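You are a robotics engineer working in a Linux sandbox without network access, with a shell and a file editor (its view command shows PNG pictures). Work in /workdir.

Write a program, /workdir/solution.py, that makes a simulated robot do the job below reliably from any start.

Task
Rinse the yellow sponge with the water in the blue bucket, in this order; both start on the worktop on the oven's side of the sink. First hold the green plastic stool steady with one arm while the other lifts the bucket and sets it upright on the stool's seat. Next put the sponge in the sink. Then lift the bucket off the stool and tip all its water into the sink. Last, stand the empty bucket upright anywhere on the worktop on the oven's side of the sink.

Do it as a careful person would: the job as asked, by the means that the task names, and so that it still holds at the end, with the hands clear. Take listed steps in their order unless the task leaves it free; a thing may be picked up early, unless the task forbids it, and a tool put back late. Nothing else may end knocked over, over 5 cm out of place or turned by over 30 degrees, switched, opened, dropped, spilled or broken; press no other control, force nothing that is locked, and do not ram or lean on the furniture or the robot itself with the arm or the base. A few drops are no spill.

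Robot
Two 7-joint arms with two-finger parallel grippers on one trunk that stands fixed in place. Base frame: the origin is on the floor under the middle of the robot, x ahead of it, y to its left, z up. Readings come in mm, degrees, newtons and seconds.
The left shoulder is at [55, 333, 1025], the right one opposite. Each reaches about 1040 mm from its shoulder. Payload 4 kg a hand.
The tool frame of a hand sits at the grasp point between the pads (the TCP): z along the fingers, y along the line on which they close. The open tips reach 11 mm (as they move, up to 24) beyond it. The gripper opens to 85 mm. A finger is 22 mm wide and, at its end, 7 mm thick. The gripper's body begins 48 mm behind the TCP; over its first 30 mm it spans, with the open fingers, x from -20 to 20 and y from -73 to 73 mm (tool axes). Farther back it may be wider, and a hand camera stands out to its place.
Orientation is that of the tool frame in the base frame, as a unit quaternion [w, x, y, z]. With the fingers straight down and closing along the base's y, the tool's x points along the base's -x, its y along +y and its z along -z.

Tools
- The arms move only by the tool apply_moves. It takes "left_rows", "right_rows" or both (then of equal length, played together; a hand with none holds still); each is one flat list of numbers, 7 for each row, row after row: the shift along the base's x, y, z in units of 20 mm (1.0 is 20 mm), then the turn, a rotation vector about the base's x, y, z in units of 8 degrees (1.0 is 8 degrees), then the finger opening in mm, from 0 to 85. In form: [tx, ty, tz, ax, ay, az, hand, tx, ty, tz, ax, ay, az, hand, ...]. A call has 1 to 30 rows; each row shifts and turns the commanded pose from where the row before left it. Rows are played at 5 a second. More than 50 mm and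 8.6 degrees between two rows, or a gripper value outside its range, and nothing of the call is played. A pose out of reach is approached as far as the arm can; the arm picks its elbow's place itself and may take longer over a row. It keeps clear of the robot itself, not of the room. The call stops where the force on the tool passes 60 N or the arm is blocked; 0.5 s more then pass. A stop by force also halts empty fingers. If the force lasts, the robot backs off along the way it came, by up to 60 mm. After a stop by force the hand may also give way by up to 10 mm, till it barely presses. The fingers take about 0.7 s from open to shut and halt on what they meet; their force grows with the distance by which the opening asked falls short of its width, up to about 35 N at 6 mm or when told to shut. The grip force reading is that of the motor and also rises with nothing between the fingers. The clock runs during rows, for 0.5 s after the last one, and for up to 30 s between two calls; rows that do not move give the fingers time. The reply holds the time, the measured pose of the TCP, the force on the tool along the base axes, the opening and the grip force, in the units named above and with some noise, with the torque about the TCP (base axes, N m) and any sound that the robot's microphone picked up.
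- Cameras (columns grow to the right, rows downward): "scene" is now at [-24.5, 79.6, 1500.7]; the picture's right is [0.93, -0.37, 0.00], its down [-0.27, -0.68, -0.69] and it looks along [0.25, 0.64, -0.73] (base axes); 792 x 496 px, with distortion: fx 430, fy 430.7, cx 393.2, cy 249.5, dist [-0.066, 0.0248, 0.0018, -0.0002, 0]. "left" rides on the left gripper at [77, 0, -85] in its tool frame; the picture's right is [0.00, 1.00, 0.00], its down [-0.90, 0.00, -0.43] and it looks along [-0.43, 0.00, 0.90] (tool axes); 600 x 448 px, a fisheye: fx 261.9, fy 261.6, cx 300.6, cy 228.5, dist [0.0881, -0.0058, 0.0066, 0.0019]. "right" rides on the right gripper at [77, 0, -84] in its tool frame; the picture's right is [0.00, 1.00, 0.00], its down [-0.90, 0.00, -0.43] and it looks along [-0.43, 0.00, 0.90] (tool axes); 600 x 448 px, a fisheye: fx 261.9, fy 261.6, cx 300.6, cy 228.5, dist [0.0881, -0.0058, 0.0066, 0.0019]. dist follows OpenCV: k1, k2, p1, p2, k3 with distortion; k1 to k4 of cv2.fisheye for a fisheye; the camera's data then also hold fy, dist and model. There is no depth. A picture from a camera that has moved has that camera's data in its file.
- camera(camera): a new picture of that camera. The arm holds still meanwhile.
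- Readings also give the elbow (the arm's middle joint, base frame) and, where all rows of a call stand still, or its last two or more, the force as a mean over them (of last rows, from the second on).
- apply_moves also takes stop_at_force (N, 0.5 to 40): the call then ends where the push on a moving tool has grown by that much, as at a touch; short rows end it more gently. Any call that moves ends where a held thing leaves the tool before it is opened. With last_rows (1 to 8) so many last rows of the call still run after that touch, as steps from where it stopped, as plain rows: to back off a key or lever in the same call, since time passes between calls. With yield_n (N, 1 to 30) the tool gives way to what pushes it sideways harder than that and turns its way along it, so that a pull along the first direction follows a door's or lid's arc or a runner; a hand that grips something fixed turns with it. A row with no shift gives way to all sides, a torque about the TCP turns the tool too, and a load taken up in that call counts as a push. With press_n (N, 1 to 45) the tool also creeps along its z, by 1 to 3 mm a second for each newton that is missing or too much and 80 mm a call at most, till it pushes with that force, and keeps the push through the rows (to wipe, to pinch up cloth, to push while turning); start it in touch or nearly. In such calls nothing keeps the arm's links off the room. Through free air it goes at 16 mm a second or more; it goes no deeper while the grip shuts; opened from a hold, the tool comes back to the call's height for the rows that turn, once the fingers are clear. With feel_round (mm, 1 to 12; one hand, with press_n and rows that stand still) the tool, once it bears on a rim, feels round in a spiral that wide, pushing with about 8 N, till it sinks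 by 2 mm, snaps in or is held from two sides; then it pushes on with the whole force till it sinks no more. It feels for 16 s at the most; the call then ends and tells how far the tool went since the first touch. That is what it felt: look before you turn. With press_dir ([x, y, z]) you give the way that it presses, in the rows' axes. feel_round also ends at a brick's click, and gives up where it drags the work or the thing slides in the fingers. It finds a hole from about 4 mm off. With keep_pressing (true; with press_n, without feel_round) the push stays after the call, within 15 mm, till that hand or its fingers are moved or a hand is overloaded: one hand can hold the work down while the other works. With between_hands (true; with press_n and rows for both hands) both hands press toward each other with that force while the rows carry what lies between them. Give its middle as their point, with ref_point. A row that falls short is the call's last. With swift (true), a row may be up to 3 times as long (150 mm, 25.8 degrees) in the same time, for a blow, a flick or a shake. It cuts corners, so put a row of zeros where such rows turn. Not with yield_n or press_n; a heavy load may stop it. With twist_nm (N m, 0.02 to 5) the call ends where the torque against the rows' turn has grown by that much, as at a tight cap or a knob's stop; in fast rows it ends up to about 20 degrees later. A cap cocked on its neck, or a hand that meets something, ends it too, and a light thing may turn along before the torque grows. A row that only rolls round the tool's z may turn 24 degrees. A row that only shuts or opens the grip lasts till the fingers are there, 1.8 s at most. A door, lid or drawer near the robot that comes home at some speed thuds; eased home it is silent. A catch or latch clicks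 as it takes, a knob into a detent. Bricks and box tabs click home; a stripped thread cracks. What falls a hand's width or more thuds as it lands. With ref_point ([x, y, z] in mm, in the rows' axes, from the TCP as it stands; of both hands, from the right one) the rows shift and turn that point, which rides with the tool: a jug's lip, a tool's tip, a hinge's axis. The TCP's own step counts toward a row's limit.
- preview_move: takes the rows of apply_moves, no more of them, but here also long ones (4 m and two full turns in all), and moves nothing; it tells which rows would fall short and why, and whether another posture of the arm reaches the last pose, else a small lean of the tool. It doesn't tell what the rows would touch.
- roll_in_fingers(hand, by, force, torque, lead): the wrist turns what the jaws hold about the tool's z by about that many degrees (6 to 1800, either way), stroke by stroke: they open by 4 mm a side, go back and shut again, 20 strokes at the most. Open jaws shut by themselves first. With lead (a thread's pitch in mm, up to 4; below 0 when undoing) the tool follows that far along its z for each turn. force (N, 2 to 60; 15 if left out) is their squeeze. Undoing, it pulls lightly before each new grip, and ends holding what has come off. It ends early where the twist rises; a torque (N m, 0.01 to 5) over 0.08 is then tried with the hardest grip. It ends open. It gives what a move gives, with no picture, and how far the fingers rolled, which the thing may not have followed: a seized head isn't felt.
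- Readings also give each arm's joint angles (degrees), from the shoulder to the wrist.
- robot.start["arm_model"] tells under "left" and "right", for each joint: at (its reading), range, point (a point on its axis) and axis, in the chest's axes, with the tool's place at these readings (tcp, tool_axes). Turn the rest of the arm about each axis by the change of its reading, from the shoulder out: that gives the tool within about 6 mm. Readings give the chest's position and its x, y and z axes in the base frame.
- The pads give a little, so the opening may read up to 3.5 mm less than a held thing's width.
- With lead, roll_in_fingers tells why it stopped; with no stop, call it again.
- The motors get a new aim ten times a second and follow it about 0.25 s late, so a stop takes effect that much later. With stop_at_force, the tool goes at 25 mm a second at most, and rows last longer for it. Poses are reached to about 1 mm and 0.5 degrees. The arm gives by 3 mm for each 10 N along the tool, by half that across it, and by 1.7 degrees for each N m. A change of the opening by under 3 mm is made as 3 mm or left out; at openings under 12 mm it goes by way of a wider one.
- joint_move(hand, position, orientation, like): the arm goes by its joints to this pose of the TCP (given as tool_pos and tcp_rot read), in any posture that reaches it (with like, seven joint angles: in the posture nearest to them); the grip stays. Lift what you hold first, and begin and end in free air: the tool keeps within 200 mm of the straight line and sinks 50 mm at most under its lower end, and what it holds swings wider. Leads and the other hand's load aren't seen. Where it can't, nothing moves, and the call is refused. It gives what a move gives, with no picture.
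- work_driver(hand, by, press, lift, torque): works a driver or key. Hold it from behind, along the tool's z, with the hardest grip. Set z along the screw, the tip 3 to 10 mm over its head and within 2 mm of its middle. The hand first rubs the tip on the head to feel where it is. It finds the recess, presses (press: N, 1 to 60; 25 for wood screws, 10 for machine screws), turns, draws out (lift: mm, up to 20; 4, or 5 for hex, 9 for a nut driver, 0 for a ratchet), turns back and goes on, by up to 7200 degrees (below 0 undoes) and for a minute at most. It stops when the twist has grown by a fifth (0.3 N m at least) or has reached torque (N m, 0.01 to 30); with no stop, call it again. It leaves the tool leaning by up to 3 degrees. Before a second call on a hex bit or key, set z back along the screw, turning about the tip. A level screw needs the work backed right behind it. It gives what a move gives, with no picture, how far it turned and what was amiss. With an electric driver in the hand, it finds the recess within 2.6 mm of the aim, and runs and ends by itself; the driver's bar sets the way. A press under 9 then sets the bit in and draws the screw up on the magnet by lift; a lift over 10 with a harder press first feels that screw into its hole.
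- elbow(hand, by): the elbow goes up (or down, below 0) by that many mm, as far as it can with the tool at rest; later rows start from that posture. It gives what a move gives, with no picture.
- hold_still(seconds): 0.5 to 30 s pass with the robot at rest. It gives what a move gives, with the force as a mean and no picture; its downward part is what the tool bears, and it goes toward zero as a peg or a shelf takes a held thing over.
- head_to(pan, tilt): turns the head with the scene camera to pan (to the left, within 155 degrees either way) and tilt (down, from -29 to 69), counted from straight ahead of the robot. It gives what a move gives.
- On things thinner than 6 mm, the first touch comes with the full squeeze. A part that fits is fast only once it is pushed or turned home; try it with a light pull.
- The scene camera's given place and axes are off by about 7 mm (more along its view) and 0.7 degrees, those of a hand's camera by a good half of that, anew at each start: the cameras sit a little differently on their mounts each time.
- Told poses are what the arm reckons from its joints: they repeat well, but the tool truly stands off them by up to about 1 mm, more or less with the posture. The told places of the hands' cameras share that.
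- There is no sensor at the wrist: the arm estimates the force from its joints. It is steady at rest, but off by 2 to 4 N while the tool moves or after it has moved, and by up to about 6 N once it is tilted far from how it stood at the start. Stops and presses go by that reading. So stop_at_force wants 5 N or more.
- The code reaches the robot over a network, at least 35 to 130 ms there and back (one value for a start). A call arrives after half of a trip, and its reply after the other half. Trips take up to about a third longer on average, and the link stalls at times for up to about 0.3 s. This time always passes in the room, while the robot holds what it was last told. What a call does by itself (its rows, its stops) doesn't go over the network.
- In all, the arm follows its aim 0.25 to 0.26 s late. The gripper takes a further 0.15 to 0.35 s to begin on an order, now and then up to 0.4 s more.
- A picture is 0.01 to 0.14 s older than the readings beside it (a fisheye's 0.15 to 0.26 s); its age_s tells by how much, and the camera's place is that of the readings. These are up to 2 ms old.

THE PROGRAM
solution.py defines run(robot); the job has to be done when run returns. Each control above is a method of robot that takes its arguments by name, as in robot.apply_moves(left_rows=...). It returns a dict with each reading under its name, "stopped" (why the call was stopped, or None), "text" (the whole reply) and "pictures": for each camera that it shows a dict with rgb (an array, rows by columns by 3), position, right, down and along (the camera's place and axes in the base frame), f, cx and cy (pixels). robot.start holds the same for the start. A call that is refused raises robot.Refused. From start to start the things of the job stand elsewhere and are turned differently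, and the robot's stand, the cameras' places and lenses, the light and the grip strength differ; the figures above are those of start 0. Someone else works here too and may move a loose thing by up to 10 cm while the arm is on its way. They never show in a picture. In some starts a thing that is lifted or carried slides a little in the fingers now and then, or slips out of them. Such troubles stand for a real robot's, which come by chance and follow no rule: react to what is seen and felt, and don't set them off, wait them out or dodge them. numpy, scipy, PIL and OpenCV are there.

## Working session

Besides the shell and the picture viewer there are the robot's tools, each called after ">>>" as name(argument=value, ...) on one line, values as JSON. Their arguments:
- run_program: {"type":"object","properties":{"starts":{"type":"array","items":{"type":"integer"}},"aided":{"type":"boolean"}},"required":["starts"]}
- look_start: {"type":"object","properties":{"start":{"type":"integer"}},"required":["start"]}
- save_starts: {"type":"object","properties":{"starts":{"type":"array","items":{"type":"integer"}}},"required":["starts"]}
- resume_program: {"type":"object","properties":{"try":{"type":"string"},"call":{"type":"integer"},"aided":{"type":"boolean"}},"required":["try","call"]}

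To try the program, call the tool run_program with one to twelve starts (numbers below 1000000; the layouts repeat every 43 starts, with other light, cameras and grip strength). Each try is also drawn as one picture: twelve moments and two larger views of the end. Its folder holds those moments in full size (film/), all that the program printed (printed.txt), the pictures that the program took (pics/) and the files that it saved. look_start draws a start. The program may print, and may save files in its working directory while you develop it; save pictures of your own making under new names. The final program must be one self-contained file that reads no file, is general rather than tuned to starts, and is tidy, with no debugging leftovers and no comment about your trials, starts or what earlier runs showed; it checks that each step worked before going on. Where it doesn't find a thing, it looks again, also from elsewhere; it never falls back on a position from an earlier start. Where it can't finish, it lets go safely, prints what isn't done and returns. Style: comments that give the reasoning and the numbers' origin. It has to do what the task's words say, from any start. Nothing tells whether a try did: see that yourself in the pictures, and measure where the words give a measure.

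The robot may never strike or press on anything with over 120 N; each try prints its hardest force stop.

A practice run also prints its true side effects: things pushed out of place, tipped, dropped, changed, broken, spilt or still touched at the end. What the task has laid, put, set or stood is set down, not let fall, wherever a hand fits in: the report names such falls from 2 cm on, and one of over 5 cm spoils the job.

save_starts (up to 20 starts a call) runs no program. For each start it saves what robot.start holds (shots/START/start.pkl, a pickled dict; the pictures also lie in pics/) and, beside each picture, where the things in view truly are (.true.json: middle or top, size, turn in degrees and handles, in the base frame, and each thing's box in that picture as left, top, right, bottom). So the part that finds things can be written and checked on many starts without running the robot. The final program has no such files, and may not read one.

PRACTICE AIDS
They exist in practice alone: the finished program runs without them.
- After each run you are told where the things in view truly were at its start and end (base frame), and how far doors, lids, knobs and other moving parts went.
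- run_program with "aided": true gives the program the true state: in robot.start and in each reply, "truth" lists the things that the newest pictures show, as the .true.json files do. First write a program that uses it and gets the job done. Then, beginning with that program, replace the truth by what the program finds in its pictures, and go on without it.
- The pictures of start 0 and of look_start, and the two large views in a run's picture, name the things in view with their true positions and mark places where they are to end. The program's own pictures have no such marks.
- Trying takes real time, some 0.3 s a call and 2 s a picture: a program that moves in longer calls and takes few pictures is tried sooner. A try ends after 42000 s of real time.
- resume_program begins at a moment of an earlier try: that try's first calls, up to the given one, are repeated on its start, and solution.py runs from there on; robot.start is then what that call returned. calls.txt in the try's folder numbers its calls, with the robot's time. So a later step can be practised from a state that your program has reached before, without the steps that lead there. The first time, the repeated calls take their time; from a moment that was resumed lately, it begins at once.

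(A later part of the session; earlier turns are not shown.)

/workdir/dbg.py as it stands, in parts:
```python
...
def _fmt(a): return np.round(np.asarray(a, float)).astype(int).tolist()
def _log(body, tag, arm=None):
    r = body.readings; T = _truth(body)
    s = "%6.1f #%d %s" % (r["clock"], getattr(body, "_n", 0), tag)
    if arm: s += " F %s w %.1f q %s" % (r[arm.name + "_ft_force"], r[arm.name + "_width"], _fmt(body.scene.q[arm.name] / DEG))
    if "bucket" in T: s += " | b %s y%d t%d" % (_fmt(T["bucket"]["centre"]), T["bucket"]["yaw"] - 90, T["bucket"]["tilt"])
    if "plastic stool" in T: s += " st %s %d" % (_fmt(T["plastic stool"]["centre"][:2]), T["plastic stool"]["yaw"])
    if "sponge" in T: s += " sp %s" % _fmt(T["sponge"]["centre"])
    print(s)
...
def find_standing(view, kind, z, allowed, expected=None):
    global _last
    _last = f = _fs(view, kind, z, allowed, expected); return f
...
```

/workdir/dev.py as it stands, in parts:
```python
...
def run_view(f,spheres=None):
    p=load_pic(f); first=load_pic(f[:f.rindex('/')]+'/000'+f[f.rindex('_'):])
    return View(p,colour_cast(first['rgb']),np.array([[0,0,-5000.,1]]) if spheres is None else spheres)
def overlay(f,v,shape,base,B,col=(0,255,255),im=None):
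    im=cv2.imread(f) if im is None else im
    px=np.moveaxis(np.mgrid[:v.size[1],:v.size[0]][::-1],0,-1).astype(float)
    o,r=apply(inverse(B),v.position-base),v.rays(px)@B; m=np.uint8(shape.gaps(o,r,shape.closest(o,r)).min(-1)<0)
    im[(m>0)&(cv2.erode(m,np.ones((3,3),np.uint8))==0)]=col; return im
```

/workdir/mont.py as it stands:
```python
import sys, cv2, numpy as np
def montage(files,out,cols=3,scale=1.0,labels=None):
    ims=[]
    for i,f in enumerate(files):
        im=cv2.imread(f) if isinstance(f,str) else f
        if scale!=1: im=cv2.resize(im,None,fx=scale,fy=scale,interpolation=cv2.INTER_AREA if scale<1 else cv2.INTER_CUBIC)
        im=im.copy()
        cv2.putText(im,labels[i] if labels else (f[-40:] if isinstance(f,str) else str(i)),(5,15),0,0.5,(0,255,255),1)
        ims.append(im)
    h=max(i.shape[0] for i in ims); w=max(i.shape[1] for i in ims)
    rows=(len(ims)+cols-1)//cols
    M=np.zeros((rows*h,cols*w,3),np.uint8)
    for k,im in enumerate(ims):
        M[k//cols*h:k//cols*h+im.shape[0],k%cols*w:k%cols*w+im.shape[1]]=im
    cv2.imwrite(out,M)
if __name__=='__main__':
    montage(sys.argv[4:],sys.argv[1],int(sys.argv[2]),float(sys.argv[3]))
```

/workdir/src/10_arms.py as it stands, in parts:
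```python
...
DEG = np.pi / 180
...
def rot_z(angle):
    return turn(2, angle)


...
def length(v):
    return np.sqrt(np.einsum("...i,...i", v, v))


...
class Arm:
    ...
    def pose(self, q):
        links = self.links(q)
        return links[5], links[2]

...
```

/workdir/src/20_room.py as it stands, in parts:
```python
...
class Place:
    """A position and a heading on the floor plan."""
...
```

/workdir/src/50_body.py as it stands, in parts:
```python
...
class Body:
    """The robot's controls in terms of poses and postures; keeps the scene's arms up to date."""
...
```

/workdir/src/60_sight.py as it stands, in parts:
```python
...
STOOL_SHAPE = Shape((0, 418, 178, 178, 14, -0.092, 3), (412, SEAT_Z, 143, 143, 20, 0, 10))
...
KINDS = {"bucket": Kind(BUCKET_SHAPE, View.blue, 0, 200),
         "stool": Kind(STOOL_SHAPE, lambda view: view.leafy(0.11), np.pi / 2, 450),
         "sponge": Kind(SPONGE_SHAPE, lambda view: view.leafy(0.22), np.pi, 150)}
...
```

>>> run_program(starts=[3,9], aided=true)

```text
start 3: the program ran to its end; ended at 384 s after 165 calls; force stops 0; side effects: none; picture: runs/014_start3/film.png
truly, at the start (base frame, mm): plastic stool middle [579.0, 255.0, 225.0], turned -9.0 degrees; bucket middle [208.0, 747.0, 1042.0], turned -84.0 degrees; green stool seat top [579.0, 255.0, 450.0], turned -9.0 degrees; sponge middle [110.0, 963.0, 926.0]; sink bowl inside top [672.0, 793.0, 740.0], turned 0.0 degrees; sink bowl middle [672.0, 794.0, 752.0], turned 0.0 degrees; left baking unit worktop top [44.0, 788.0, 910.0], turned 0.0 degrees; bucket handle middle [76.0, 733.0, 1148.0], turned to 93.0 degrees (shut 93.0, open -93.0)
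truly, at the end (base frame, mm): plastic stool middle [612.0, 251.0, 225.0], turned -21.0 degrees; bucket middle [246.0, 840.0, 1042.0], turned 36.0 degrees; sink bowl inside top [672.0, 793.0, 740.0], turned 0.0 degrees; sink bowl middle [672.0, 794.0, 752.0], turned 0.0 degrees; bucket handle middle [324.0, 733.0, 1148.0], turned to 93.0 degrees (shut 93.0, open -93.0); left baking unit sink cupboard door middle [478.0, 527.0, 443.0], turned to 0.0 degrees (shut 0.0, open 94.0)
truly, parts that move: bucket handle turns from 93 (shut) to -93 (open) degrees: 93 at the start, 83.2 to 93 on the way, 93 at the end; tap spout turns from 0 (shut) to 60 (open) degrees: 0 at the start, 0 to 0 on the way, 0 at the end; left baking unit sink cupboard door turns from 0 (shut) to 94 (open) degrees: 0 at the start, 0 to 0 on the way, 0 at the end; right baking unit sink cupboard door turns from 0 (shut) to 94 (open) degrees: 0 at the start, 0 to 0 on the way, 0 at the end; top baking unit drawer slides from 0 (shut) to 475 (open) mm: 0 at the start, 0 to 0 on the way, 0 at the end; second baking unit drawer slides from 0 (shut) to 475 (open) mm: 0 at the start, 0 to 0 on the way, 0 at the end; tap lever turns from 0 (shut) to 40 (open) degrees: -0 at the start, -0 to -0 on the way, -0 at the end
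] | b [348, 878, 1105] y-16 t90 st [612, 251] -21 sp [548, 799, 756]
 339.8 #142  weight 3.4 F [-1.3, -4.4, -3.4] w 10.3 q [-16, 45, 18, 57, 74, 89, -14] | b [347, 878, 1105] y-16 t90 st [612, 251] -21 sp [548, 799, 756]
      REFUSED joint_move it found no way there; nothing moved
 343.4 #143  follow ok F [-2.1, -4.1, -3.1] w 10.3 q [-12, 62, 21, 35, 78, 94, 1] | b [439, 860, 1116] y-14 t103 st [612, 251] -21 sp [548, 799, 756]
 344.7 #144  weight 3.3 F [-2.5, -4.4, -3.3] w 10.3 q [-12, 62, 21, 35, 78, 94, 1] | b [438, 860, 1116] y-14 t103 st [612, 251] -21 sp [548, 799, 756]
 346.8 #145  weight 3.5 F [-2.3, -4.3, -3.5] w 10.3 q [-12, 62, 21, 35, 78, 94, 1] | b [438, 860, 1116] y-14 t103 st [612, 251] -21 sp [548, 799, 756]
 355.4 #151  weight 4.7 F [-0.8, -3.2, -4.7] w 9.9 q [-14, 2, 32, 84, 44, 72, -38] | b [268, 794, 1091] y-24 t35 st [612, 251] -21 sp [548, 799, 756]
 356.6 #152  weight 4.7 F [-0.6, -3.2, -4.7] w 9.9 q [-14, 2, 32, 84, 44, 72, -38] | b [268, 794, 1091] y-24 t35 st [612, 251] -21 sp [548, 799, 756]
 356.6 #152 == pour | b [268, 794, 1091] y-24 t35 st [612, 251] -21 sp [548, 799, 756]
 360.2 #154  weight 4.3 F [0.5, -3.9, -4.3] w 9.9 q [21, -12, 61, 87, 41, 58, -8] | b [322, 782, 1117] y-58 t36 st [612, 251] -21 sp [548, 799, 756]
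 362.9 #155  reach 3 7 TOUCH off [-1, 0, 6] F [0.3, -4.4, -3.1] w 9.9 q [19, -12, 61, 94, 42, 52, -12] | b [322, 780, 1077] y-58 t35 st [612, 251] -21 sp [548, 799, 756]
 367.6 #156  reach 2 18 free off [0, 0, 7] F [1.6, -3.0, -0.7] w 9.9 q [26, -28, 76, 91, 35, 51, -1] | b [282, 813, 1068] y-60 t18 st [612, 251] -21 sp [548, 799, 756]
 372.4 #157  reach 1 18 free off [1, -1, 10] F [2.5, -1.7, 5.3] w 9.9 q [31, -44, 84, 84, 33, 55, 5] | b [250, 838, 1049] y-58 t4 st [612, 251] -21 sp [548, 799, 756]
 373.6 #158  reach 1 10 TOUCH off [0, 0, 9] F [2.5, -1.5, -0.2] w 9.9 q [32, -44, 85, 83, 33, 56, 6] | b [246, 838, 1047] y-58 t2 st [612, 251] -21 sp [548, 799, 756]
 378.1 #160  reach 0  free off [0, 0, -1] F [0.0, -1.0, -2.3] w 60.0 q [34, -41, 82, 71, 31, 65, 8] | b [246, 840, 1042] y-54 t0 st [612, 251] -21 sp [548, 799, 756]
 379.7 #161 == set_bucket_down | b [246, 840, 1042] y-54 t0 st [612, 251] -21 sp [548, 799, 756]
   #164 sight bucket hand True [250, 845] y143 err [4, 5] -162 910.0 seen 788 stray 0.00 firm 231
   kitchen [667, 798] 0.0 ('err', [-5, 5])
   heading 305 lead 5.7
 383.4 #164 measured bucket [250, 845] y305 err [4, 5] 0 | b [246, 840, 1042] y-54 t0 st [612, 251] -21 sp [548, 799, 756]
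Done.

start 9: the program ran to its end; ended at 450 s after 203 calls; force stops 0; side effects: none; picture: runs/014_start9/film.png
truly, at the start (base frame, mm): plastic stool middle [414.0, -240.0, 225.0], turned -13.0 degrees; bucket middle [403.0, 472.0, 1042.0], turned -135.0 degrees; green stool seat top [414.0, -240.0, 450.0], turned -13.0 degrees; sponge middle [653.0, 643.0, 926.0]; sink bowl inside top [895.0, 227.0, 740.0], turned -45.0 degrees; sink bowl middle [896.0, 228.0, 752.0], turned -45.0 degrees; bucket handle middle [309.0, 566.0, 1148.0], turned to 93.0 degrees (shut 93.0, open -93.0); kitchen scale middle [244.0, 689.0, 919.0], turned -45.0 degrees; top baking unit drawer middle [375.0, 650.0, 787.0], slid to 0.0 (shut 0.0, open 475.0)
truly, at the end (base frame, mm): plastic stool middle [421.0, -241.0, 225.0], turned -13.0 degrees; bucket middle [568.0, 509.0, 1042.0], turned -124.0 degrees; green stool seat top [421.0, -241.0, 450.0], turned -13.0 degrees; sink bowl inside top [895.0, 227.0, 740.0], turned -45.0 degrees; sink bowl middle [896.0, 228.0, 752.0], turned -45.0 degrees; left baking unit worktop top [447.0, 668.0, 910.0], turned -45.0 degrees; bucket handle middle [457.0, 583.0, 1148.0], turned to 93.0 degrees (shut 93.0, open -93.0)
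truly, parts that move: bucket handle turns from 93 (shut) to -93 (open) degrees: 93 at the start, 82.1 to 93 on the way, 93 at the end; top baking unit drawer slides from 0 (shut) to 475 (open) mm: 0 at the start, 0 to 0 on the way, 0 at the end; left baking unit sink cupboard door turns from 0 (shut) to 94 (open) degrees: 0 at the start, 0 to 0 on the way, 0 at the end; tap spout turns from 0 (shut) to 60 (open) degrees: 0 at the start, 0 to 0 on the way, 0 at the end; right baking unit sink cupboard door turns from 0 (shut) to 94 (open) degrees: 0 at the start, 0 to 0 on the way, 0 at the end; kitchen scale tare button slides from 0 (shut) to 2 (open) mm: -0 at the start, -0 to -0 on the way, -0 at the end; second baking unit drawer slides from 0 (shut) to 475 (open) mm: 0 at the start, 0 to 0 on the way, 0 at the end; tap lever turns from 0 (shut) to 40 (open) degrees: -0 at the start, -0 to -0 on the way, -0 at the end
21, -241] -13 sp [817, 204, 756]
      REFUSED joint_move it found no way there; nothing moved
 400.3 #177  follow ok F [2.0, -1.3, -1.0] w 11.2 q [-16, 63, -5, 34, -93, 86, 3] | b [789, 79, 1113] y68 t103 st [421, -241] -13 sp [817, 204, 756]
 401.5 #178  weight 0.8 F [2.0, -1.2, -0.8] w 11.2 q [-16, 63, -5, 35, -93, 86, 3] | b [790, 79, 1113] y68 t103 st [421, -241] -13 sp [817, 204, 756]
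 403.6 #179  weight 0.8 F [1.9, -1.2, -0.8] w 11.2 q [-16, 63, -5, 35, -93, 86, 3] | b [790, 79, 1113] y68 t103 st [421, -241] -13 sp [817, 204, 756]
 413.7 #185  weight 2.2 F [0.8, -0.7, -2.2] w 8.1 q [27, 21, -2, 53, -14, 68, -16] | b [600, -3, 1096] y-258 t37 st [421, -241] -13 sp [817, 204, 756]
 414.9 #186  weight 2.0 F [0.9, -0.6, -2.0] w 8.1 q [27, 21, -2, 53, -14, 68, -16] | b [600, -3, 1096] y-258 t37 st [421, -241] -13 sp [817, 204, 756]
 414.9 #186 == pour | b [600, -3, 1096] y-258 t37 st [421, -241] -13 sp [817, 204, 756]
 419.8 #188  weight 3.4 F [0.4, -1.9, -3.4] w 8.1 q [-37, 12, 7, 63, -32, 80, 12] | b [532, 594, 1117] y-216 t37 st [421, -241] -13 sp [817, 204, 756]
 422.5 #189  reach 3 7 TOUCH off [-1, 0, 7] F [-0.8, -1.9, -0.2] w 8.1 q [-37, 10, 6, 72, -32, 73, 16] | b [530, 594, 1078] y-216 t37 st [421, -241] -13 sp [817, 204, 756]
 427.2 #190  reach 2 18 free off [0, 0, 9] F [-1.2, -1.0, 4.6] w 8.4 q [-16, 8, 0, 76, -3, 62, -8] | b [550, 548, 1069] y-213 t19 st [421, -241] -13 sp [817, 204, 756]
 432.0 #191  reach 1 18 free off [0, 1, 6] F [-1.4, -0.3, 2.9] w 10.1 q [3, 14, -2, 81, 23, 60, -32] | b [568, 512, 1043] y-214 t0 st [421, -241] -13 sp [817, 204, 756]
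 433.2 #192  reach 1 10 TOUCH off [0, 0, 7] F [-0.2, -1.4, 1.5] w 10.1 q [4, 14, -2, 81, 24, 60, -32] | b [568, 510, 1043] y-214 t0 st [421, -241] -13 sp [817, 204, 756]
 437.3 #194  reach 0  free off [0, 0, -2] F [-1.9, -2.8, -0.7] w 60.5 q [3, 14, -2, 66, 20, 73, -27] | b [568, 509, 1042] y-214 t0 st [421, -241] -13 sp [817, 204, 756]
 438.9 #195 == set_bucket_down | b [568, 509, 1042] y-214 t0 st [421, -241] -13 sp [817, 204, 756]
   #198 sight bucket hand True [570, 506] y-67 err [2, -3] 146 910.0 seen 411 stray 0.00 firm 97
   kitchen [883, 238] 315.1 ('err', [-12, 11])
   heading 205 lead 0.1
   #202 sight bucket hand True [565, 509] y205 err [-3, 0] 58 910.0 seen 586 stray 0.00 firm 127
   kitchen [883, 238] 315.2 ('err', [-12, 11])
   heading 145 lead 2.9
 450.1 #202 measured bucket [565, 509] y145 err [-3, 0] 0 | b [568, 509, 1042] y-214 t0 st [421, -241] -13 sp [817, 204, 756]
Done.
```

```bash
cd /workdir && cut -c1-210 runs/014_start3/printed.txt | head -100
```

```text
   #0 sight bucket hand True [197, 752] y0 910.0 seen 313 stray 0.00 firm 81
   #0 sight stool hand True [574, 260] y82 0.0 seen 747 stray 0.00 firm 145
   kitchen [665, 803] 0.5 None
   bucket [197, 752] y0 stool [574, 260] y82
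   #3 sight bucket hand True [214, 753] y0 err [6, 6] 173 910.0 seen 703 stray 0.00 firm 206
   kitchen [667, 800] 0.2 ('err', [-5, 7])
   heading 185 lead 4.7
  10.8 #3 measured bucket [214, 753] y185 err [6, 6] -1 | b [208, 747, 1042] y-174 t0 st [579, 255] -9 sp [110, 963, 926]
   #8 sight stool hand True [578, 263] y82 err [-1, 8] 1 0.0 seen 581 stray 0.00 firm 70
  20.4 #8 measured stool [578, 263] y82 err [-1, 8] 1 | b [208, 747, 1042] y-174 t0 st [579, 255] -9 sp [110, 963, 926]
   PLAN hold 1s ('right', 'leg', 36, 'left sc 32 rooms [40, 40] scores [40, 39] grip 2')
   #14 recheck stool [596, 266] y76 err [17, 11] -4 seen 938 stray 0.00 firm 31
  34.7 #15  reach 0  free off [-1, 0, 0] F [1.1, -1.4, -1.5] w 85.1 q [22, 109, -11, 80, -135, 45, 18] | b [208, 747, 1042] y-174 t0 st [579, 255] -9 sp [110, 963, 926]
  40.4 #16  reach -1 14 free off [0, 0, 0] F [-1.1, 0.6, -1.0] w 85.1 q [30, 120, -16, 52, -129, 33, 5] | b [208, 747, 1042] y-174 t0 st [581, 259] -10 sp [110, 963, 926]
  42.8 #17  grip 0 F [-2.9, -1.8, 1.6] w 62.3 q [29, 121, -17, 50, -122, 33, -1] | b [208, 747, 1042] y-174 t0 st [586, 257] -11 sp [110, 963, 926]
Hitch: the jaws are not on the stool's leg.
  47.5 #19  reach 0  free off [1, 1, 1] F [-0.6, 0.2, -1.4] w 84.9 q [22, 109, -11, 80, -136, 46, 19] | b [208, 747, 1042] y-174 t0 st [587, 257] -12 sp [110, 963, 926]
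  47.5 #19 == let_go | b [208, 747, 1042] y-174 t0 st [587, 257] -12 sp [110, 963, 926]
   #23 sight bucket hand True [212, 750] y185 err [4, 3] -1 910.0 seen 736 stray 0.00 firm 269
   kitchen [667, 798] 0.1 ('err', [-5, 5])
   heading 190 lead 5.1
  57.5 #23 measured bucket [212, 750] y190 err [4, 3] 3 | b [208, 747, 1042] y-174 t0 st [587, 257] -12 sp [110, 963, 926]
   #28 sight stool hand True [592, 260] y77 err [5, 3] 0 0.0 seen 911 stray 0.00 firm 96
  68.5 #28 measured stool [592, 260] y77 err [5, 3] 0 | b [208, 747, 1042] y-174 t0 st [587, 257] -12 sp [110, 963, 926]
   PLAN hold 2s ('right', 'leg', 36, 'left sc 31 rooms [40, 40] scores [40, 38] grip 2')
   #31 recheck stool [605, 269] y73 err [18, 12] -4 seen 985 stray 0.00 firm 32
  75.0 #32  reach 0  free off [0, 0, 0] F [-0.4, 0.1, -1.4] w 84.9 q [31, 108, -4, 80, -143, 52, 10] | b [208, 747, 1042] y-174 t0 st [587, 257] -12 sp [110, 963, 926]
  80.1 #33  reach -1 14 TOUCH off [-1, -4, 4] F [-0.3, 1.1, -0.5] w 84.9 q [36, 119, -8, 52, -138, 37, -1] | b [208, 747, 1042] y-174 t0 st [589, 262] -12 sp [110, 963, 926]
Hitch: the jaws are not on the stool's leg.
  82.3 #34  reach 0  free off [0, -1, 1] F [-0.4, 1.1, 0.4] w 84.9 q [30, 108, -4, 80, -143, 51, 11] | b [208, 747, 1042] y-174 t0 st [589, 262] -12 sp [110, 963, 926]
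  82.3 #34 == let_go | b [208, 747, 1042] y-174 t0 st [589, 262] -12 sp [110, 963, 926]
   #39 sight bucket hand True [214, 752] y190 err [6, 5] 3 910.0 seen 703 stray 0.00 firm 213
   kitchen [666, 798] 0.1 ('err', [-6, 5])
   heading 185 lead 4.5
  91.3 #39 measured bucket [214, 752] y185 err [6, 5] -1 | b [208, 747, 1042] y-174 t0 st [589, 262] -12 sp [110, 963, 926]
   #43 sight stool hand True [587, 271] y78 err [-2, 9] 0 0.0 seen 898 stray 0.00 firm 99
  99.2 #43 measured stool [587, 271] y78 err [-2, 9] 0 | b [208, 747, 1042] y-174 t0 st [589, 262] -12 sp [110, 963, 926]
   PLAN hold 1s ('right', 'leg', 36, 'left sc 31 rooms [40, 40] scores [40, 37] grip 2')
   #46 recheck stool [607, 273] y73 err [18, 11] -4 seen 959 stray 0.01 firm 27
 105.3 #47  reach 0  free off [0, -1, 0] F [-2.5, -0.8, 0.2] w 84.9 q [32, 108, -3, 80, -143, 52, 9] | b [208, 747, 1042] y-174 t0 st [589, 262] -12 sp [110, 963, 926]
 110.5 #48  reach -1 14 free off [0, -1, 0] F [-0.2, -1.2, 0.2] w 84.9 q [37, 120, -8, 50, -136, 36, -4] | b [208, 747, 1042] y-174 t0 st [591, 266] -12 sp [110, 963, 926]
 112.4 #49  grip 0 F [-1.9, -1.6, 1.2] w 60.7 q [35, 121, -8, 48, -130, 37, -9] | b [208, 747, 1042] y-174 t0 st [599, 264] -15 sp [110, 963, 926]
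 112.4 #49 == hold_stool | b [208, 747, 1042] y-174 t0 st [599, 264] -15 sp [110, 963, 926]
   #54 recheck bucket [214, 751] y185 err [6, 4] -1 seen 495 stray 0.00 firm 107
 124.5 #55  reach 0  free off [0, 0, 0] F [-0.1, -2.1, -1.0] w 60.5 q [112, -9, 154, 67, 16, 90, -16] | b [208, 747, 1042] y-174 t0 st [604, 257] -17 sp [110, 963, 926]
 128.5 #56  reach 1 14 free off [-1, 0, -1] F [-0.3, -3.1, -1.1] w 60.5 q [102, -7, 146, 85, 16, 74, -18] | b [208, 747, 1042] y-174 t0 st [605, 256] -18 sp [110, 963, 926]
 130.7 #57  grip 0 F [0.8, -1.0, 1.8] w 9.7 q [102, -7, 146, 85, 16, 74, -18] | b [218, 754, 1042] y-178 t0 st [606, 256] -18 sp [110, 963, 926]
 132.5 #58  reach 2  free off [1, 0, -2] F [1.5, -1.6, -4.3] w 9.7 q [79, -5, 146, 78, -6, 80, 5] | b [183, 772, 1063] y-179 t14 st [606, 256] -18 sp [110, 963, 926]
 134.3 #59  reach 3  free off [0, -1, 1] F [1.1, -1.5, 0.1] w 9.9 q [64, -13, 149, 67, -21, 94, 18] | b [146, 791, 1076] y-181 t29 st [607, 256] -18 sp [110, 963, 926]
 136.4 #60  reach 4  free off [-1, 1, -1] F [1.1, -2.3, -13.5] w 7.6 q [65, -17, 146, 53, -20, 103, 11] | b [159, 777, 1119] y-178 t36 st [608, 255] -19 sp [110, 963, 926]
 137.6 #61  weight 11.6 F [1.3, -2.2, -11.6] w 7.6 q [64, -17, 146, 54, -20, 102, 12] | b [161, 779, 1119] y-178 t36 st [609, 253] -19 sp [110, 963, 926]
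 137.6 #61 == lift_bucket | b [161, 779, 1119] y-178 t36 st [609, 253] -19 sp [110, 963, 926]
 148.4 #64  weight 13.1 F [-0.3, -1.6, -13.1] w 6.9 q [56, 58, 56, 88, -19, 58, -143] | b [517, 208, 659] y-100 t36 st [612, 252] -20 sp [110, 963, 926]
 151.0 #65  reach 3 7 TOUCH off [0, 1, 5] F [-0.4, -2.0, -11.2] w 6.9 q [56, 62, 54, 89, -22, 54, -144] | b [516, 208, 618] y-100 t36 st [612, 252] -20 sp [110, 963, 926]
 155.8 #66  reach 2 18 free off [-1, -1, 7] F [-1.6, -4.0, -3.9] w 6.9 q [30, 66, 44, 68, -25, 67, -128] | b [552, 245, 609] y-98 t19 st [613, 253] -20 sp [110, 963, 926]
 160.7 #67  reach 1 18 free off [3, 3, 12] F [-0.2, 1.4, 7.4] w 8.7 q [8, 82, 38, 30, -28, 89, -125] | b [585, 283, 589] y-103 t4 st [612, 252] -20 sp [110, 963, 926]
 162.1 #68  reach 1 10 TOUCH off [2, 1, 4] F [-1.7, -1.0, -4.6] w 8.5 q [7, 84, 37, 27, -28, 91, -125] | b [589, 276, 583] y-103 t0 st [612, 252] -20 sp [110, 963, 926]
 163.4 #69  reach 1 10 TOUCH off [2, 2, 5] F [-1.9, -1.6, -3.9] w 8.1 q [7, 84, 37, 26, -28, 92, -125] | b [590, 276, 583] y-102 t0 st [612, 252] -21 sp [110, 963, 926]
 167.4 #71  reach 0  free off [0, -1, -1] F [-0.1, -1.6, 0.7] w 60.0 q [8, 77, 38, 27, -26, 96, -126] | b [592, 277, 582] y-101 t0 st [612, 251] -21 sp [110, 963, 926]
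 169.2 #72 == set_bucket_down | b [592, 277, 582] y-101 t0 st [612, 251] -21 sp [110, 963, 926]
 174.0 #74  reach 0  free off [-1, 0, -1] F [0.7, 0.6, -0.8] w 85.1 q [30, 108, -5, 80, -143, 51, 11] | b [592, 277, 582] y-101 t0 st [612, 251] -21 sp [110, 963, 926]
   #77 sight bucket hand True [590, 284] y44 err [-2, 7] 145 450.0 seen 785 stray 0.00 firm 234
   heading 260 lead 5.8
 177.7 #77 measured bucket [590, 284] y260 err [-2, 7] 1 | b [592, 277, 582] y-101 t0 st [612, 251] -21 sp [110, 963, 926]
   #80 sight sponge head True [128, 979] y32 err [18, 16] 910.0 seen 196 stray 0.00 firm 14
   #84 sight sponge hand True [109, 968] y23 err [-1, 5] 910.0 seen 286 stray 0.00 firm 49
   kitchen [666, 799] 0.1 ('err', [-6, 6])
 189.3 #84 measured sponge [109, 968] y23 err [-1, 5] | b [592, 277, 582] y-101 t0 st [612, 251] -21 sp [110, 963, 926]
   PLAN pour 12s left sc 22 rooms [33, 35, 40] scores [31, 30, 40] grip 5
   PLAN sponge 0s left sc 36 rooms [40, 40] scores [40, 39] grip 0
   #88 recheck sponge [114, 963] y23 err [4, 0] seen 269 stray 0.00 firm 41
 211.4 #89  reach 0  free off [-1, 0, -1] F [1.2, -0.8, -0.3] w 80.0 q [-86, 50, -2, 32, 1, 98, 61] | b [592, 277, 582] y-101 t0 st [612, 251] -21 sp [110, 963, 926]
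 215.5 #90  reach 1 14 free off [0, 0, 1] F [1.0, -0.7, 1.1] w 80.0 q [-86, 50, -2, 48, 2, 82, 61] | b [592, 277, 582] y-101 t0 st [612, 251] -21 sp [110, 963, 926]
 217.3 #91  grip 44 F [0.1, -0.2, 3.0] w 46.0 q [-86, 50, -2, 48, 2, 82, 61] | b [592, 277, 582] y-101 t0 st [612, 251] -21 sp [111, 961, 926]
 218.5 #93 yellow 0.116 F [0.3, -0.2, 3.0] w 46.0 q [-86, 50, -2, 48, 2, 82, 61] | b [592, 277, 582] y-101 t0 st [612, 251] -21 sp [111, 961, 926]
 221.0 #94  reach 2  free off [-1, 0, -2] F [3.1, -3.0, 0.4] w 51.5 q [-86, 50, -2, 37, 1, 93, 62] | b [592, 277, 582] y-101 t0 st [612, 251] -21 sp [110, 962, 989]
 222.1 #96 yellow 0.113 F [3.2, -3.1, 0.4] w 46.0 q [-86, 50, -2, 37, 1, 93, 62] | b [592, 277, 582] y-101 t0 st [612, 251] -21 sp [110, 962, 988]
 233.4 #98  reach 1 14 free off [0, 0, 0] F [1.0, 0.1, -0.8] w 46.0 q [-43, 59, 1, 41, 0, 79, -48] | b [592, 277, 582] y-101 t0 st [612, 251] -21 sp [548, 798, 858]
 238.7 #99  reach 2 7 TOUCH off [0, 0, 3] F [-0.4, 0.7, 3.3] w 46.5 q [-43, 65, 2, 48, 0, 66, -47] | b [592, 277, 582] y-101 t0 st [612, 251] -21 sp [548, 799, 756]
 243.5 #101  reach 1  free off [0, 0, -1] F [-0.7, -1.4, -0.2] w 80.5 q [-43, 59, 2, 42, -1, 78, -47] | b [592, 277, 582] y-101 t0 st [612, 251] -21 sp [548, 799, 756]
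 246.4 #102  reach 0  free off [1, 0, 1] F [0.6, -0.4, -0.2] w 80.5 q [-43, 59, 3, 22, -1, 98, -47] | b [592, 277, 582] y-101 t0 st [612, 251] -21 sp [548, 799, 756]
   #106 sight sponge hand True [545, 806] y-88 err [-3, 7] 740.0 seen 249 stray 0.00 firm 42
 252.8 #106 measured sponge [545, 806] y-88 err [-3, 7] | b [592, 277, 582] y-101 t0 st [612, 251] -21 sp [548, 799, 756]
   #111 sight bucket hand True [591, 272] y260 err [-1, -5] 1 450.0 seen 800 stray 0.00 firm 263
   heading 260 lead 6.4
 265.9 #111 measured bucket [591, 272] y260 err [-1, -5] 1 | b [592, 277, 582] y-101 t0 st [612, 251] -21 sp [548, 799, 756]
   PLAN pour 11s left sc 20 rooms [31, 37, 40] scores [29, 30, 39] grip 7
   #118 recheck bucket [598, 278] y260 err [6, 1] 1 seen 317 stray 0.03 firm 67
 296.4 #119  reach 0  free off [0, 0, 0] F [-0.3, -1.7, -2.0] w 60.5 q [-36, 58, -40, 137, 154, 61, -152] | b [592, 277, 582] y-101 t0 st [612, 251] -21 sp [548, 799, 756]
 300.4 #120  reach 1 14 free off [0, -1, -1] F [0.4, -1.5, -0.2] w 60.5 q [-35, 76, -38, 133, 162, 73, -149] | b [592, 277, 582] y-101 t0 st [612, 251] -21 sp [548, 799, 756]
 302.4 #121  grip 0 F [-0.8, -2.4, -0.8] w 12.9 q [-37, 75, -37, 133, 164, 71, -150] | b [594, 278, 583] y-100 t0 st [612, 251] -21 sp [548, 799, 756]
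 304.2 #122  reach 2  free off [-1, -1, 0] F [-1.9, -3.3, -1.4] w 13.6 q [-15, 65, -43, 126, 129, 74, -139] | b [607, 243, 605] y-99 t15 st [612, 251] -21 sp [548, 799, 756]
 306.0 #123  reach 3  free off [1, 1, 1] F [-1.1, -3.6, -1.2] w 13.6 q [3, 64, -43, 108, 106, 81, -119] | b [623, 205, 617] y-95 t30 st [612, 251] -21 sp [548, 799, 756]
 307.4 #124  reach 4  free off [0, 3, -2] F [-0.4, -1.1, -11.6] w 9.7 q [3, 59, -45, 109, 101, 82, -115] | b [615, 241, 656] y-95 t42 st [612, 251] -21 sp [548, 799, 756]
 308.6 #125  weight 12.0 F [-0.6, -3.3, -12.0] w 9.7 q [3, 58, -45, 109, 101, 82, -116] | b [616, 237, 657] y-96 t41 st [612, 251] -21 sp [548, 799, 756]
 308.6 #125 == lift_bucket | b [616, 237, 657] y-96 t41 st [612, 251] -21 sp [548, 799, 756]
 318.5 #129  weight 12.9 F [-1.2, 0.5, -12.9] w 9.7 q [-15, 2, 31, 85, 45, 72, -39] | b [253, 783, 1093] y-27 t40 st [612, 251] -21 sp [548, 799, 756]
 320.5 #130  follow ok F [-0.5, -0.5, -9.2] w 9.9 q [-28, 18, 12, 70, 52, 82, -31] | b [278, 816, 1099] y-24 t56 st [612, 251] -21 sp [548, 799, 756]
 321.7 #131  weight 10.3 F [-0.3, -2.4, -10.3] w 9.9 q [-28, 18, 12, 70, 52, 82, -31] | b [278, 816, 1100] y-24 t56 st [612, 251] -21 sp [548, 799, 756]
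 323.2 #132  follow ok F [-0.4, -2.4, -10.8] w 12.4 q [-25, 29, 13, 61, 60, 86, -23] | b [324, 861, 1097] y-23 t59 st [612, 251] -21 sp [548, 799, 756]
```

```bash
cd /workdir && cut -c1-200 runs/014_start9/printed.txt | head -75
```

```text
   #0 sight bucket hand True [413, 479] y0 910.0 seen 154 stray 0.00 firm 5
   #0 sight stool hand True [410, -254] y76 0.0 None
   kitchen [903, 219] 315.4 None
   bucket [413, 479] y0 stool [410, -254] y76
   #3 sight bucket hand True [403, 467] y0 err [0, -5] -135 910.0 seen 514 stray 0.00 firm 113
   kitchen [890, 233] 315.4 ('err', [-5, 6])
   heading 100 lead 0.3
   #6 sight bucket hand True [401, 470] y100 err [-2, -2] -35 910.0 seen 619 stray 0.00 firm 148
   kitchen [893, 230] 315.3 ('err', [-2, 3])
   heading 135 lead 2.9
  20.9 #6 measured bucket [401, 470] y135 err [-2, -2] 0 | b [403, 472, 1042] y-225 t0 st [414, -240] -13 sp [653, 643, 926]
   #11 sight stool hand True [413, -242] y76 err [-1, -2] 0 0.0 seen 1172 stray 0.00 firm 140
  33.1 #11 measured stool [413, -242] y76 err [-1, -2] 0 | b [403, 472, 1042] y-225 t0 st [414, -240] -13 sp [653, 643, 926]
   PLAN hold 2s ('right', 'leg', 34, 'left sc 33 rooms [40, 40] scores [39, 40] grip 2')
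   #15 recheck stool [411, -250] y77 err [-3, -10] 0 seen 1004 stray 0.00 firm 27
  44.6 #16  reach 0  free off [-1, 1, 0] F [-0.4, 0.8, -2.3] w 85.1 q [-58, 108, 12, 82, 119, -50, -160] | b [403, 472, 1042] y-225 t0 st [414, -240] -13 sp [653, 643, 926]
  49.5 #17  reach -1 14 free off [0, -1, 0] F [-0.4, -0.2, -1.2] w 85.1 q [-54, 119, 5, 75, 115, -43, -160] | b [403, 472, 1042] y-225 t0 st [414, -240] -13 sp [653, 643, 926]
  51.4 #18  grip 0 F [-1.0, 1.6, -1.8] w 50.4 q [-53, 118, 5, 76, 115, -43, -160] | b [403, 472, 1042] y-225 t0 st [418, -240] -13 sp [653, 643, 926]
  51.4 #18 == hold_stool | b [403, 472, 1042] y-225 t0 st [418, -240] -13 sp [653, 643, 926]
   #22 recheck bucket [398, 474] y135 err [-5, 2] 0 seen 213 stray 0.00 firm 45
  59.2 #23  reach 0  free off [0, 0, 0] F [-0.6, -1.2, 0.8] w 60.5 q [68, 8, 72, 72, 6, 92, -24] | b [403, 472, 1042] y-225 t0 st [417, -240] -13 sp [653, 643, 926]
  63.2 #24  reach 1 14 free off [-1, 0, 0] F [-1.0, -1.3, 2.2] w 60.5 q [72, 4, 70, 90, 11, 77, -31] | b [403, 472, 1042] y-225 t0 st [417, -240] -13 sp [653, 643, 926]
  65.4 #25  grip 0 F [0.7, -3.6, 1.8] w 13.7 q [72, 4, 70, 90, 11, 77, -31] | b [402, 475, 1042] y-225 t0 st [417, -240] -13 sp [653, 643, 926]
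  67.2 #26  reach 2  free off [-1, 1, -1] F [0.1, -1.4, -5.9] w 13.7 q [71, -20, 60, 88, 22, 83, -38] | b [382, 511, 1064] y-226 t14 st [417, -240] -13 sp [653, 643, 926]
  69.0 #27  reach 3  free off [0, -1, 1] F [1.3, -1.8, 0.7] w 13.7 q [65, -35, 57, 84, 21, 86, -34] | b [363, 547, 1075] y-228 t29 st [417, -240] -13 sp [653, 643, 926]
  70.4 #28  reach 4  free off [1, -1, -3] F [0.7, -1.9, -14.4] w 13.7 q [67, -33, 57, 74, 19, 93, -33] | b [361, 536, 1120] y-226 t32 st [417, -240] -13 sp [653, 643, 926]
  71.6 #29  weight 13.8 F [-1.6, -0.7, -13.8] w 13.7 q [67, -33, 57, 74, 19, 93, -33] | b [361, 537, 1120] y-226 t32 st [417, -240] -13 sp [653, 643, 926]
  71.6 #29 == lift_bucket | b [361, 537, 1120] y-226 t32 st [417, -240] -13 sp [653, 643, 926]
  81.3 #34  weight 12.6 F [-0.9, 0.7, -12.6] w 7.6 q [39, 55, -7, 71, -31, 46, 32] | b [476, -207, 640] y48 t40 st [418, -240] -13 sp [653, 643, 926]
  83.6 #35  reach 3 7 TOUCH off [-1, 0, 18] F [-0.5, -1.2, -2.2] w 7.6 q [39, 57, -7, 70, -30, 45, 32] | b [475, -203, 617] y48 t40 st [418, -240] -13 sp [653, 643, 926]
Hitch: the left arm fell short.
  92.2 #39  weight -8.9 F [-4.4, -2.5, 8.9] w 8.1 q [56, 55, -5, 77, -7, 30, 4] | b [434, -231, 611] y50 t22 st [418, -240] -13 sp [653, 643, 926]
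 101.8 #44  weight 14.0 F [-0.4, -0.7, -14.0] w 7.6 q [28, 9, 82, 67, -36, 99, 6] | b [471, 494, 1086] y-220 t46 st [417, -240] -13 sp [653, 643, 926]
 103.4 #45  reach 3 7 TOUCH off [0, 1, 33] F [-1.7, -0.9, -3.0] w 7.6 q [31, 7, 83, 70, -34, 95, 6] | b [472, 496, 1076] y-220 t46 st [417, -240] -13 sp [653, 643, 926]
 105.3 #46  reach 2 18 TOUCH off [-44, 63, 65] F [-2.1, -0.6, -1.4] w 7.6 q [40, 6, 84, 70, -28, 92, 0] | b [478, 487, 1078] y-219 t43 st [417, -240] -13 sp [653, 643, 926]
 107.4 #47  reach 2 18 TOUCH off [-29, 42, 64] F [-0.5, -0.1, -2.4] w 8.1 q [43, 9, 83, 68, -26, 92, -4] | b [485, 477, 1078] y-219 t39 st [417, -240] -13 sp [653, 643, 926]
 109.9 #48  reach 2 18 TOUCH off [-8, 12, 59] F [-0.6, -1.9, -1.7] w 8.1 q [44, 14, 81, 64, -24, 94, -7] | b [495, 463, 1077] y-218 t33 st [417, -240] -13 sp [653, 643, 926]
 111.1 #49  reach 2 18 free off [0, 0, 57] F [-1.0, -3.1, 9.9] w 8.1 q [44, 16, 81, 63, -24, 94, -8] | b [499, 457, 1077] y-218 t30 st [417, -240] -13 sp [653, 643, 926]
 116.0 #50  reach 1 18 free off [0, 1, 45] F [0.5, -0.1, -4.0] w 8.4 q [46, 32, 78, 59, -22, 95, -13] | b [495, 446, 1049] y-217 t4 st [417, -240] -13 sp [653, 643, 926]
 117.6 #51  reach 1 10 TOUCH off [0, 0, 32] F [-0.2, -0.9, -0.6] w 8.4 q [48, 32, 79, 63, -21, 92, -13] | b [487, 446, 1042] y-216 t0 st [417, -240] -13 sp [653, 643, 926]
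 118.7 #52  reach 1 10 TOUCH off [0, 0, 32] F [-0.7, -1.7, -1.2] w 8.4 q [48, 32, 78, 63, -21, 92, -14] | b [487, 446, 1043] y-216 t0 st [417, -240] -13 sp [653, 643, 926]
 122.1 #54  reach 0  free off [0, -1, -1] F [-1.6, -2.1, -0.6] w 60.5 q [42, 32, 76, 49, -22, 102, -16] | b [487, 446, 1042] y-216 t0 st [417, -240] -13 sp [653, 643, 926]
 123.9 #55 == set_bucket_down | b [487, 446, 1042] y-216 t0 st [417, -240] -13 sp [653, 643, 926]
 127.9 #57  reach 0  free off [0, 0, 1] F [-0.7, 0.4, -2.6] w 85.1 q [-58, 107, 12, 83, 119, -50, -160] | b [487, 446, 1042] y-216 t0 st [417, -240] -13 sp [653, 643, 926]
 127.9 #57 == let_go | b [487, 446, 1042] y-216 t0 st [417, -240] -13 sp [653, 643, 926]
   #60 sight bucket hand True [489, 444] y-55 err [2, -2] 160 910.0 seen 367 stray 0.00 firm 99
   kitchen [891, 230] 315.1 ('err', [-4, 3])
   heading 105 lead 0.1
   #65 sight bucket hand True [484, 444] y105 err [-3, -2] -39 910.0 seen 587 stray 0.00 firm 116
   kitchen [885, 235] 315.1 ('err', [-10, 8])
   heading 145 lead 4.8
 141.3 #65 measured bucket [484, 444] y145 err [-3, -2] 1 | b [487, 446, 1042] y-216 t0 st [417, -240] -13 sp [653, 643, 926]
   #70 sight stool hand True [413, -245] y75 err [-4, -5] -1 0.0 seen 1039 stray 0.00 firm 101
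 154.0 #70 measured stool [413, -245] y75 err [-4, -5] -1 | b [487, 446, 1042] y-216 t0 st [417, -240] -13 sp [653, 643, 926]
   PLAN hold 1s ('right', 'leg', 34, 'left sc 34 rooms [40, 40] scores [40, 39] grip 2')
   #74 recheck stool [416, -248] y76 err [-1, -8] 0 seen 988 stray 0.00 firm 25
 168.3 #75  reach 0  free off [0, 0, 0] F [-1.6, 1.0, -1.9] w 85.1 q [-66, 107, 3, 83, 132, -41, -167] | b [487, 446, 1042] y-216 t0 st [417, -240] -13 sp [653, 643, 926]
 173.3 #76  reach -1 14 free off [0, 0, -1] F [-0.8, 0.8, -1.1] w 85.1 q [-57, 119, 1, 76, 120, -39, -162] | b [487, 446, 1042] y-216 t0 st [417, -240] -13 sp [653, 643, 926]
 175.3 #77  grip 0 F [-1.6, -0.7, -1.9] w 51.5 q [-56, 119, 2, 76, 120, -39, -163] | b [487, 446, 1042] y-216 t0 st [420, -241] -13 sp [653, 643, 926]
 175.3 #77 == hold_stool | b [487, 446, 1042] y-216 t0 st [420, -241] -13 sp [653, 643, 926]
   #81 recheck bucket [490, 451] y145 err [3, 5] 1 seen 331 stray 0.00 firm 55
 181.8 #82  reach 0  free off [0, 0, -1] F [-1.9, -2.3, -1.2] w 60.5 q [29, 16, 29, 59, 5, 94, -21] | b [487, 446, 1042] y-216 t0 st [420, -241] -13 sp [653, 643, 926]
 185.8 #83  reach 1 14 free off [0, 1, 0] F [-1.6, -2.7, 0.3] w 60.5 q [30, 13, 28, 77, 7, 77, -24] | b [487, 446, 1042] y-216 t0 st [420, -241] -13 sp [653, 643, 926]
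 188.0 #84  grip 0 F [-3.6, -3.3, -1.1] w 14.8 q [30, 13, 28, 77, 7, 78, -25] | b [492, 451, 1042] y-219 t0 st [420, -241] -13 sp [653, 643, 926]
 189.8 #85  reach 2  free off [1, 0, -2] F [-3.2, -0.6, -6.0] w 10.1 q [17, 6, 32, 77, -7, 79, -8] | b [483, 489, 1063] y-221 t13 st [420, -241] -13 sp [653, 643, 926]
 191.7 #86  reach 3  free off [1, -1, 1] F [-1.0, -1.1, -1.8] w 10.4 q [-2, 7, 40, 74, -32, 90, 14] | b [469, 526, 1076] y-224 t28 st [420, -241] -13 sp [653, 643, 926]
 194.2 #87  reach 4  free off [0, 0, 0] F [-1.3, -2.4, -13.5] w 8.1 q [-6, 11, 41, 60, -36, 102, 11] | b [465, 503, 1117] y-220 t36 st [420, -241] -13 sp [653, 643, 926]
 195.4 #88  weight 12.8 F [-0.8, -1.2, -12.8] w 8.1 q [-6, 10, 41, 61, -36, 101, 11] | b [468, 502, 1118] y-220 t36 st [420, -241] -13 sp [653, 643, 926]
 195.4 #88 == lift_bucket | b [468, 502, 1118] y-220 t36 st [420, -241] -13 sp [653, 643, 926]
 203.9 #93  weight 13.6 F [0.2, -1.3, -13.6] w 7.6 q [39, 56, -8, 68, -27, 49, 29] | b [489, -197, 656] y64 t36 st [420, -241] -13 sp [653, 643, 926]
 206.6 #94  reach 3 7 TOUCH off [1, 0, 5] F [-1.4, -0.2, -10.1] w 7.6 q [38, 59, -10, 70, -27, 43, 32] | b [493, -198, 618] y64 t36 st [420, -241] -13 sp [653, 643, 926]
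 211.3 #95  reach 2 18 free off [1, 1, 7] F [1.0, 0.5, -6.1] w 7.3 q [63, 56, 5, 77, -20, 30, 14] | b [449, -225, 609] y67 t19 st [420, -241] -13 sp [653, 643, 926]
 216.1 #96  reach 1 18 free off [-1, 1, 6] F [0.1, 0.4, -2.3] w 8.7 q [86, 66, 23, 70, -15, 32, -6] | b [410, -249, 584] y64 t1 st [420, -241] -13 sp [653, 643, 926]
 217.5 #97  reach 1 10 TOUCH off [-3, -2, 5] F [-0.3, -2.3, -5.6] w 8.4 q [87, 67, 24, 70, -15, 31, -8] | b [407, -250, 583] y65 t0 st [420, -241] -13 sp [653, 643, 926]
 222.4 #99  reach 0  free off [0, 0, -2] F [-0.4, -1.4, -0.7] w 60.5 q [87, 59, 24, 70, -14, 38, -7] | b [405, -251, 582] y65 t0 st [420, -241] -13 sp [653, 643, 926]
```

```bash
cd /workdir && sed -n 30,42p runs/014_start9/calls.txt && python3 - <<'E'
p='dbg.py'; s=open(p).read()
s+='''
_is_at = Body.is_at
def _dbg_is_at(self, arm, p, R):
    ok = _is_at(self, arm, p, R)
    if not ok:
        P, Q = self.pose(arm)
        _log(self, " NOT AT off %s %.1f deg T %s stopped %s | %s" % (_fmt(P - p), Rotation.from_matrix(Q @ R.T).magnitude() / DEG, self.readings[arm.name + "_torque"], self.readings["stopped"], self.readings["text"].split("\\n")[0][:300]), arm)
    return ok
Body.is_at = _dbg_is_at
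'''
open(p,'w').write(s)
E
cat > solution.py <<'E'
def run(robot):
    print(robot.start["text"][:1500])
E
```

```text
30 74.9 s joint_move
31 76.8 s joint_move
32 78.2 s joint_move
33 80.1 s joint_move
34 81.3 s hold_still
35 83.6 s apply_moves
36 88.3 s apply_moves
37 89.3 s apply_moves
38 91.0 s joint_move
39 92.2 s hold_still
40 94.8 s joint_move
41 97.0 s joint_move
42 98.6 s joint_move
```

>>> resume_program(try="014_start9", call=37, aided=true)

```text
start 9: the program ran to its end; ended at 89 s after 0 calls; force stops 0; side effects: stool is still touched; bucket is still touched; picture: runs/015_start9/film.png
truly, at the start (base frame, mm): plastic stool middle [414.0, -240.0, 225.0], turned -13.0 degrees; bucket middle [403.0, 472.0, 1042.0], turned -135.0 degrees; green stool seat top [414.0, -240.0, 450.0], turned -13.0 degrees; sponge middle [653.0, 643.0, 926.0]; sink bowl inside top [895.0, 227.0, 740.0], turned -45.0 degrees; sink bowl middle [896.0, 228.0, 752.0], turned -45.0 degrees; bucket handle middle [309.0, 566.0, 1148.0], turned to 93.0 degrees (shut 93.0, open -93.0); kitchen scale middle [244.0, 689.0, 919.0], turned -45.0 degrees; top baking unit drawer middle [375.0, 650.0, 787.0], slid to 0.0 (shut 0.0, open 475.0)
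truly, at the end (base frame, mm): plastic stool middle [418.0, -240.0, 225.0], turned -13.0 degrees; bucket middle [434.0, -231.0, 611.0], turned 140.0 degrees; sponge middle [653.0, 643.0, 926.0]; sink bowl inside top [895.0, 227.0, 740.0], turned -45.0 degrees; sink bowl middle [896.0, 228.0, 752.0], turned -45.0 degrees; left baking unit worktop top [447.0, 668.0, 910.0], turned -45.0 degrees; bucket handle middle [542.0, -111.0, 662.0], turned to 93.0 degrees (shut 93.0, open -93.0)
truly, parts that move: bucket handle turns from 93 (shut) to -93 (open) degrees: 93 at the start, 93 to 93 on the way, 93 at the end; top baking unit drawer slides from 0 (shut) to 475 (open) mm: 0 at the start, 0 to 0 on the way, 0 at the end; left baking unit sink cupboard door turns from 0 (shut) to 94 (open) degrees: 0 at the start, 0 to 0 on the way, 0 at the end
clock: 89.3
left_tool_pos: [369.5, -273.5, 771.9]
left_tcp_rot: [0.143, 0.865, -0.468, 0.109]
left_ft_force: [-5.8, -5.1, 17.0]
left_torque: [0.12, 0.01, -0.12]
left_width: 8.1
left_grasp_force: 26.7
left_joint angles: [62.0, 54.2, 5.2, 77.8, -23.3, 30.8, 15.5]
left_elbow: [225.1, 30.9, 1271.0]
right_tool_pos: [257.7, -360.6, 306.0]
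right_tcp_rot: [0.299, -0.574, 0.718, 0.257]
right_ft_force: [0.2, 0.0, -1.4]
right_torque: [0.09, 0.42, -0.02]
right_width: 50.1
right_grasp_force: 24.8
right_joint angles: [-52.4, 118.5, 5.7, 75.4, 114.8, -43.1, -161.3]
right_elbow: [281.0, -625.9, 823.8]
left joints allow a turn about the tool's z of: [220.0, -220.0]
chest position: [-0.4, -0.1, 1024.9]
chest axes: [[1.0, 0.0, 0.0003], [0.0, 1.0, 0.0], [-0.0003, 0.0, 1.0]]
head pan, tilt: [40.8, 50.2]
```

```bash
cd /workdir && export OMP_NUM_THREADS=1 && ls runs/014_start3/pics | head -20 && cat > t21.py <<'E'
from dev import *
from mont import montage
ims=[]
for f,c,y in (('runs/014_start3/pics/014_right.png',(579,255),-9),('runs/014_start9/pics/015_right.png',(414,-240),-13)):
    v=run_view(f); fit=find_standing(v,KINDS['stool'],0,lambda P:length(P[:,:2]-c)<1500,Place(*c,y*DEG)); print(fit.place.origin[:2]-c,fit.place.yaw/DEG,np.round(fit[1:4],2).tolist())
    im=overlay(f,v,STOOL_SHAPE,np.r_[c,0],rot_z(y*DEG),(0,0,255)); ims.append(overlay(f,v,STOOL_SHAPE,np.r_[fit.place.origin[:2],0],rot_z(fit.place.yaw),im=im))
montage(ims,'v/a.png',2,1.5)
E
python3 t21.py
```

```text
000_left.json
000_left.png
000_right.json
000_right.png
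000_scene.json
000_scene.png
004_left.json
004_left.png
010_left.json
010_left.png
018_right.json
018_right.png
030_left.json
030_left.png
037_left.json
037_left.png
040_right.json
040_right.png
051_left.json
051_left.pngTraceback (most recent call last):
  File "/workdir/t21.py", line 5, in <module>
    v=run_view(f); fit=find_standing(v,KINDS['stool'],0,lambda P:length(P[:,:2]-c)<1500,Place(*c,y*DEG)); print(fit.place.origin[:2]-c,fit.place.yaw/DEG,np.round(fit[1:4],2).tolist())
  File "/workdir/dev.py", line 34, in run_view
    p=load_pic(f); first=load_pic(f[:f.rindex('/')]+'/000'+f[f.rindex('_'):])
  File "/workdir/dev.py", line 32, in load_pic
    p=json.load(open(f[:-4]+'.json')); p['rgb']=cv2.imread(f)[:,:,::-1].copy(); return p
                ~~~~^^^^^^^^^^^^^^^^
FileNotFoundError: [Errno 2] No such file or directory: 'runs/014_start3/pics/014_right.json'
```

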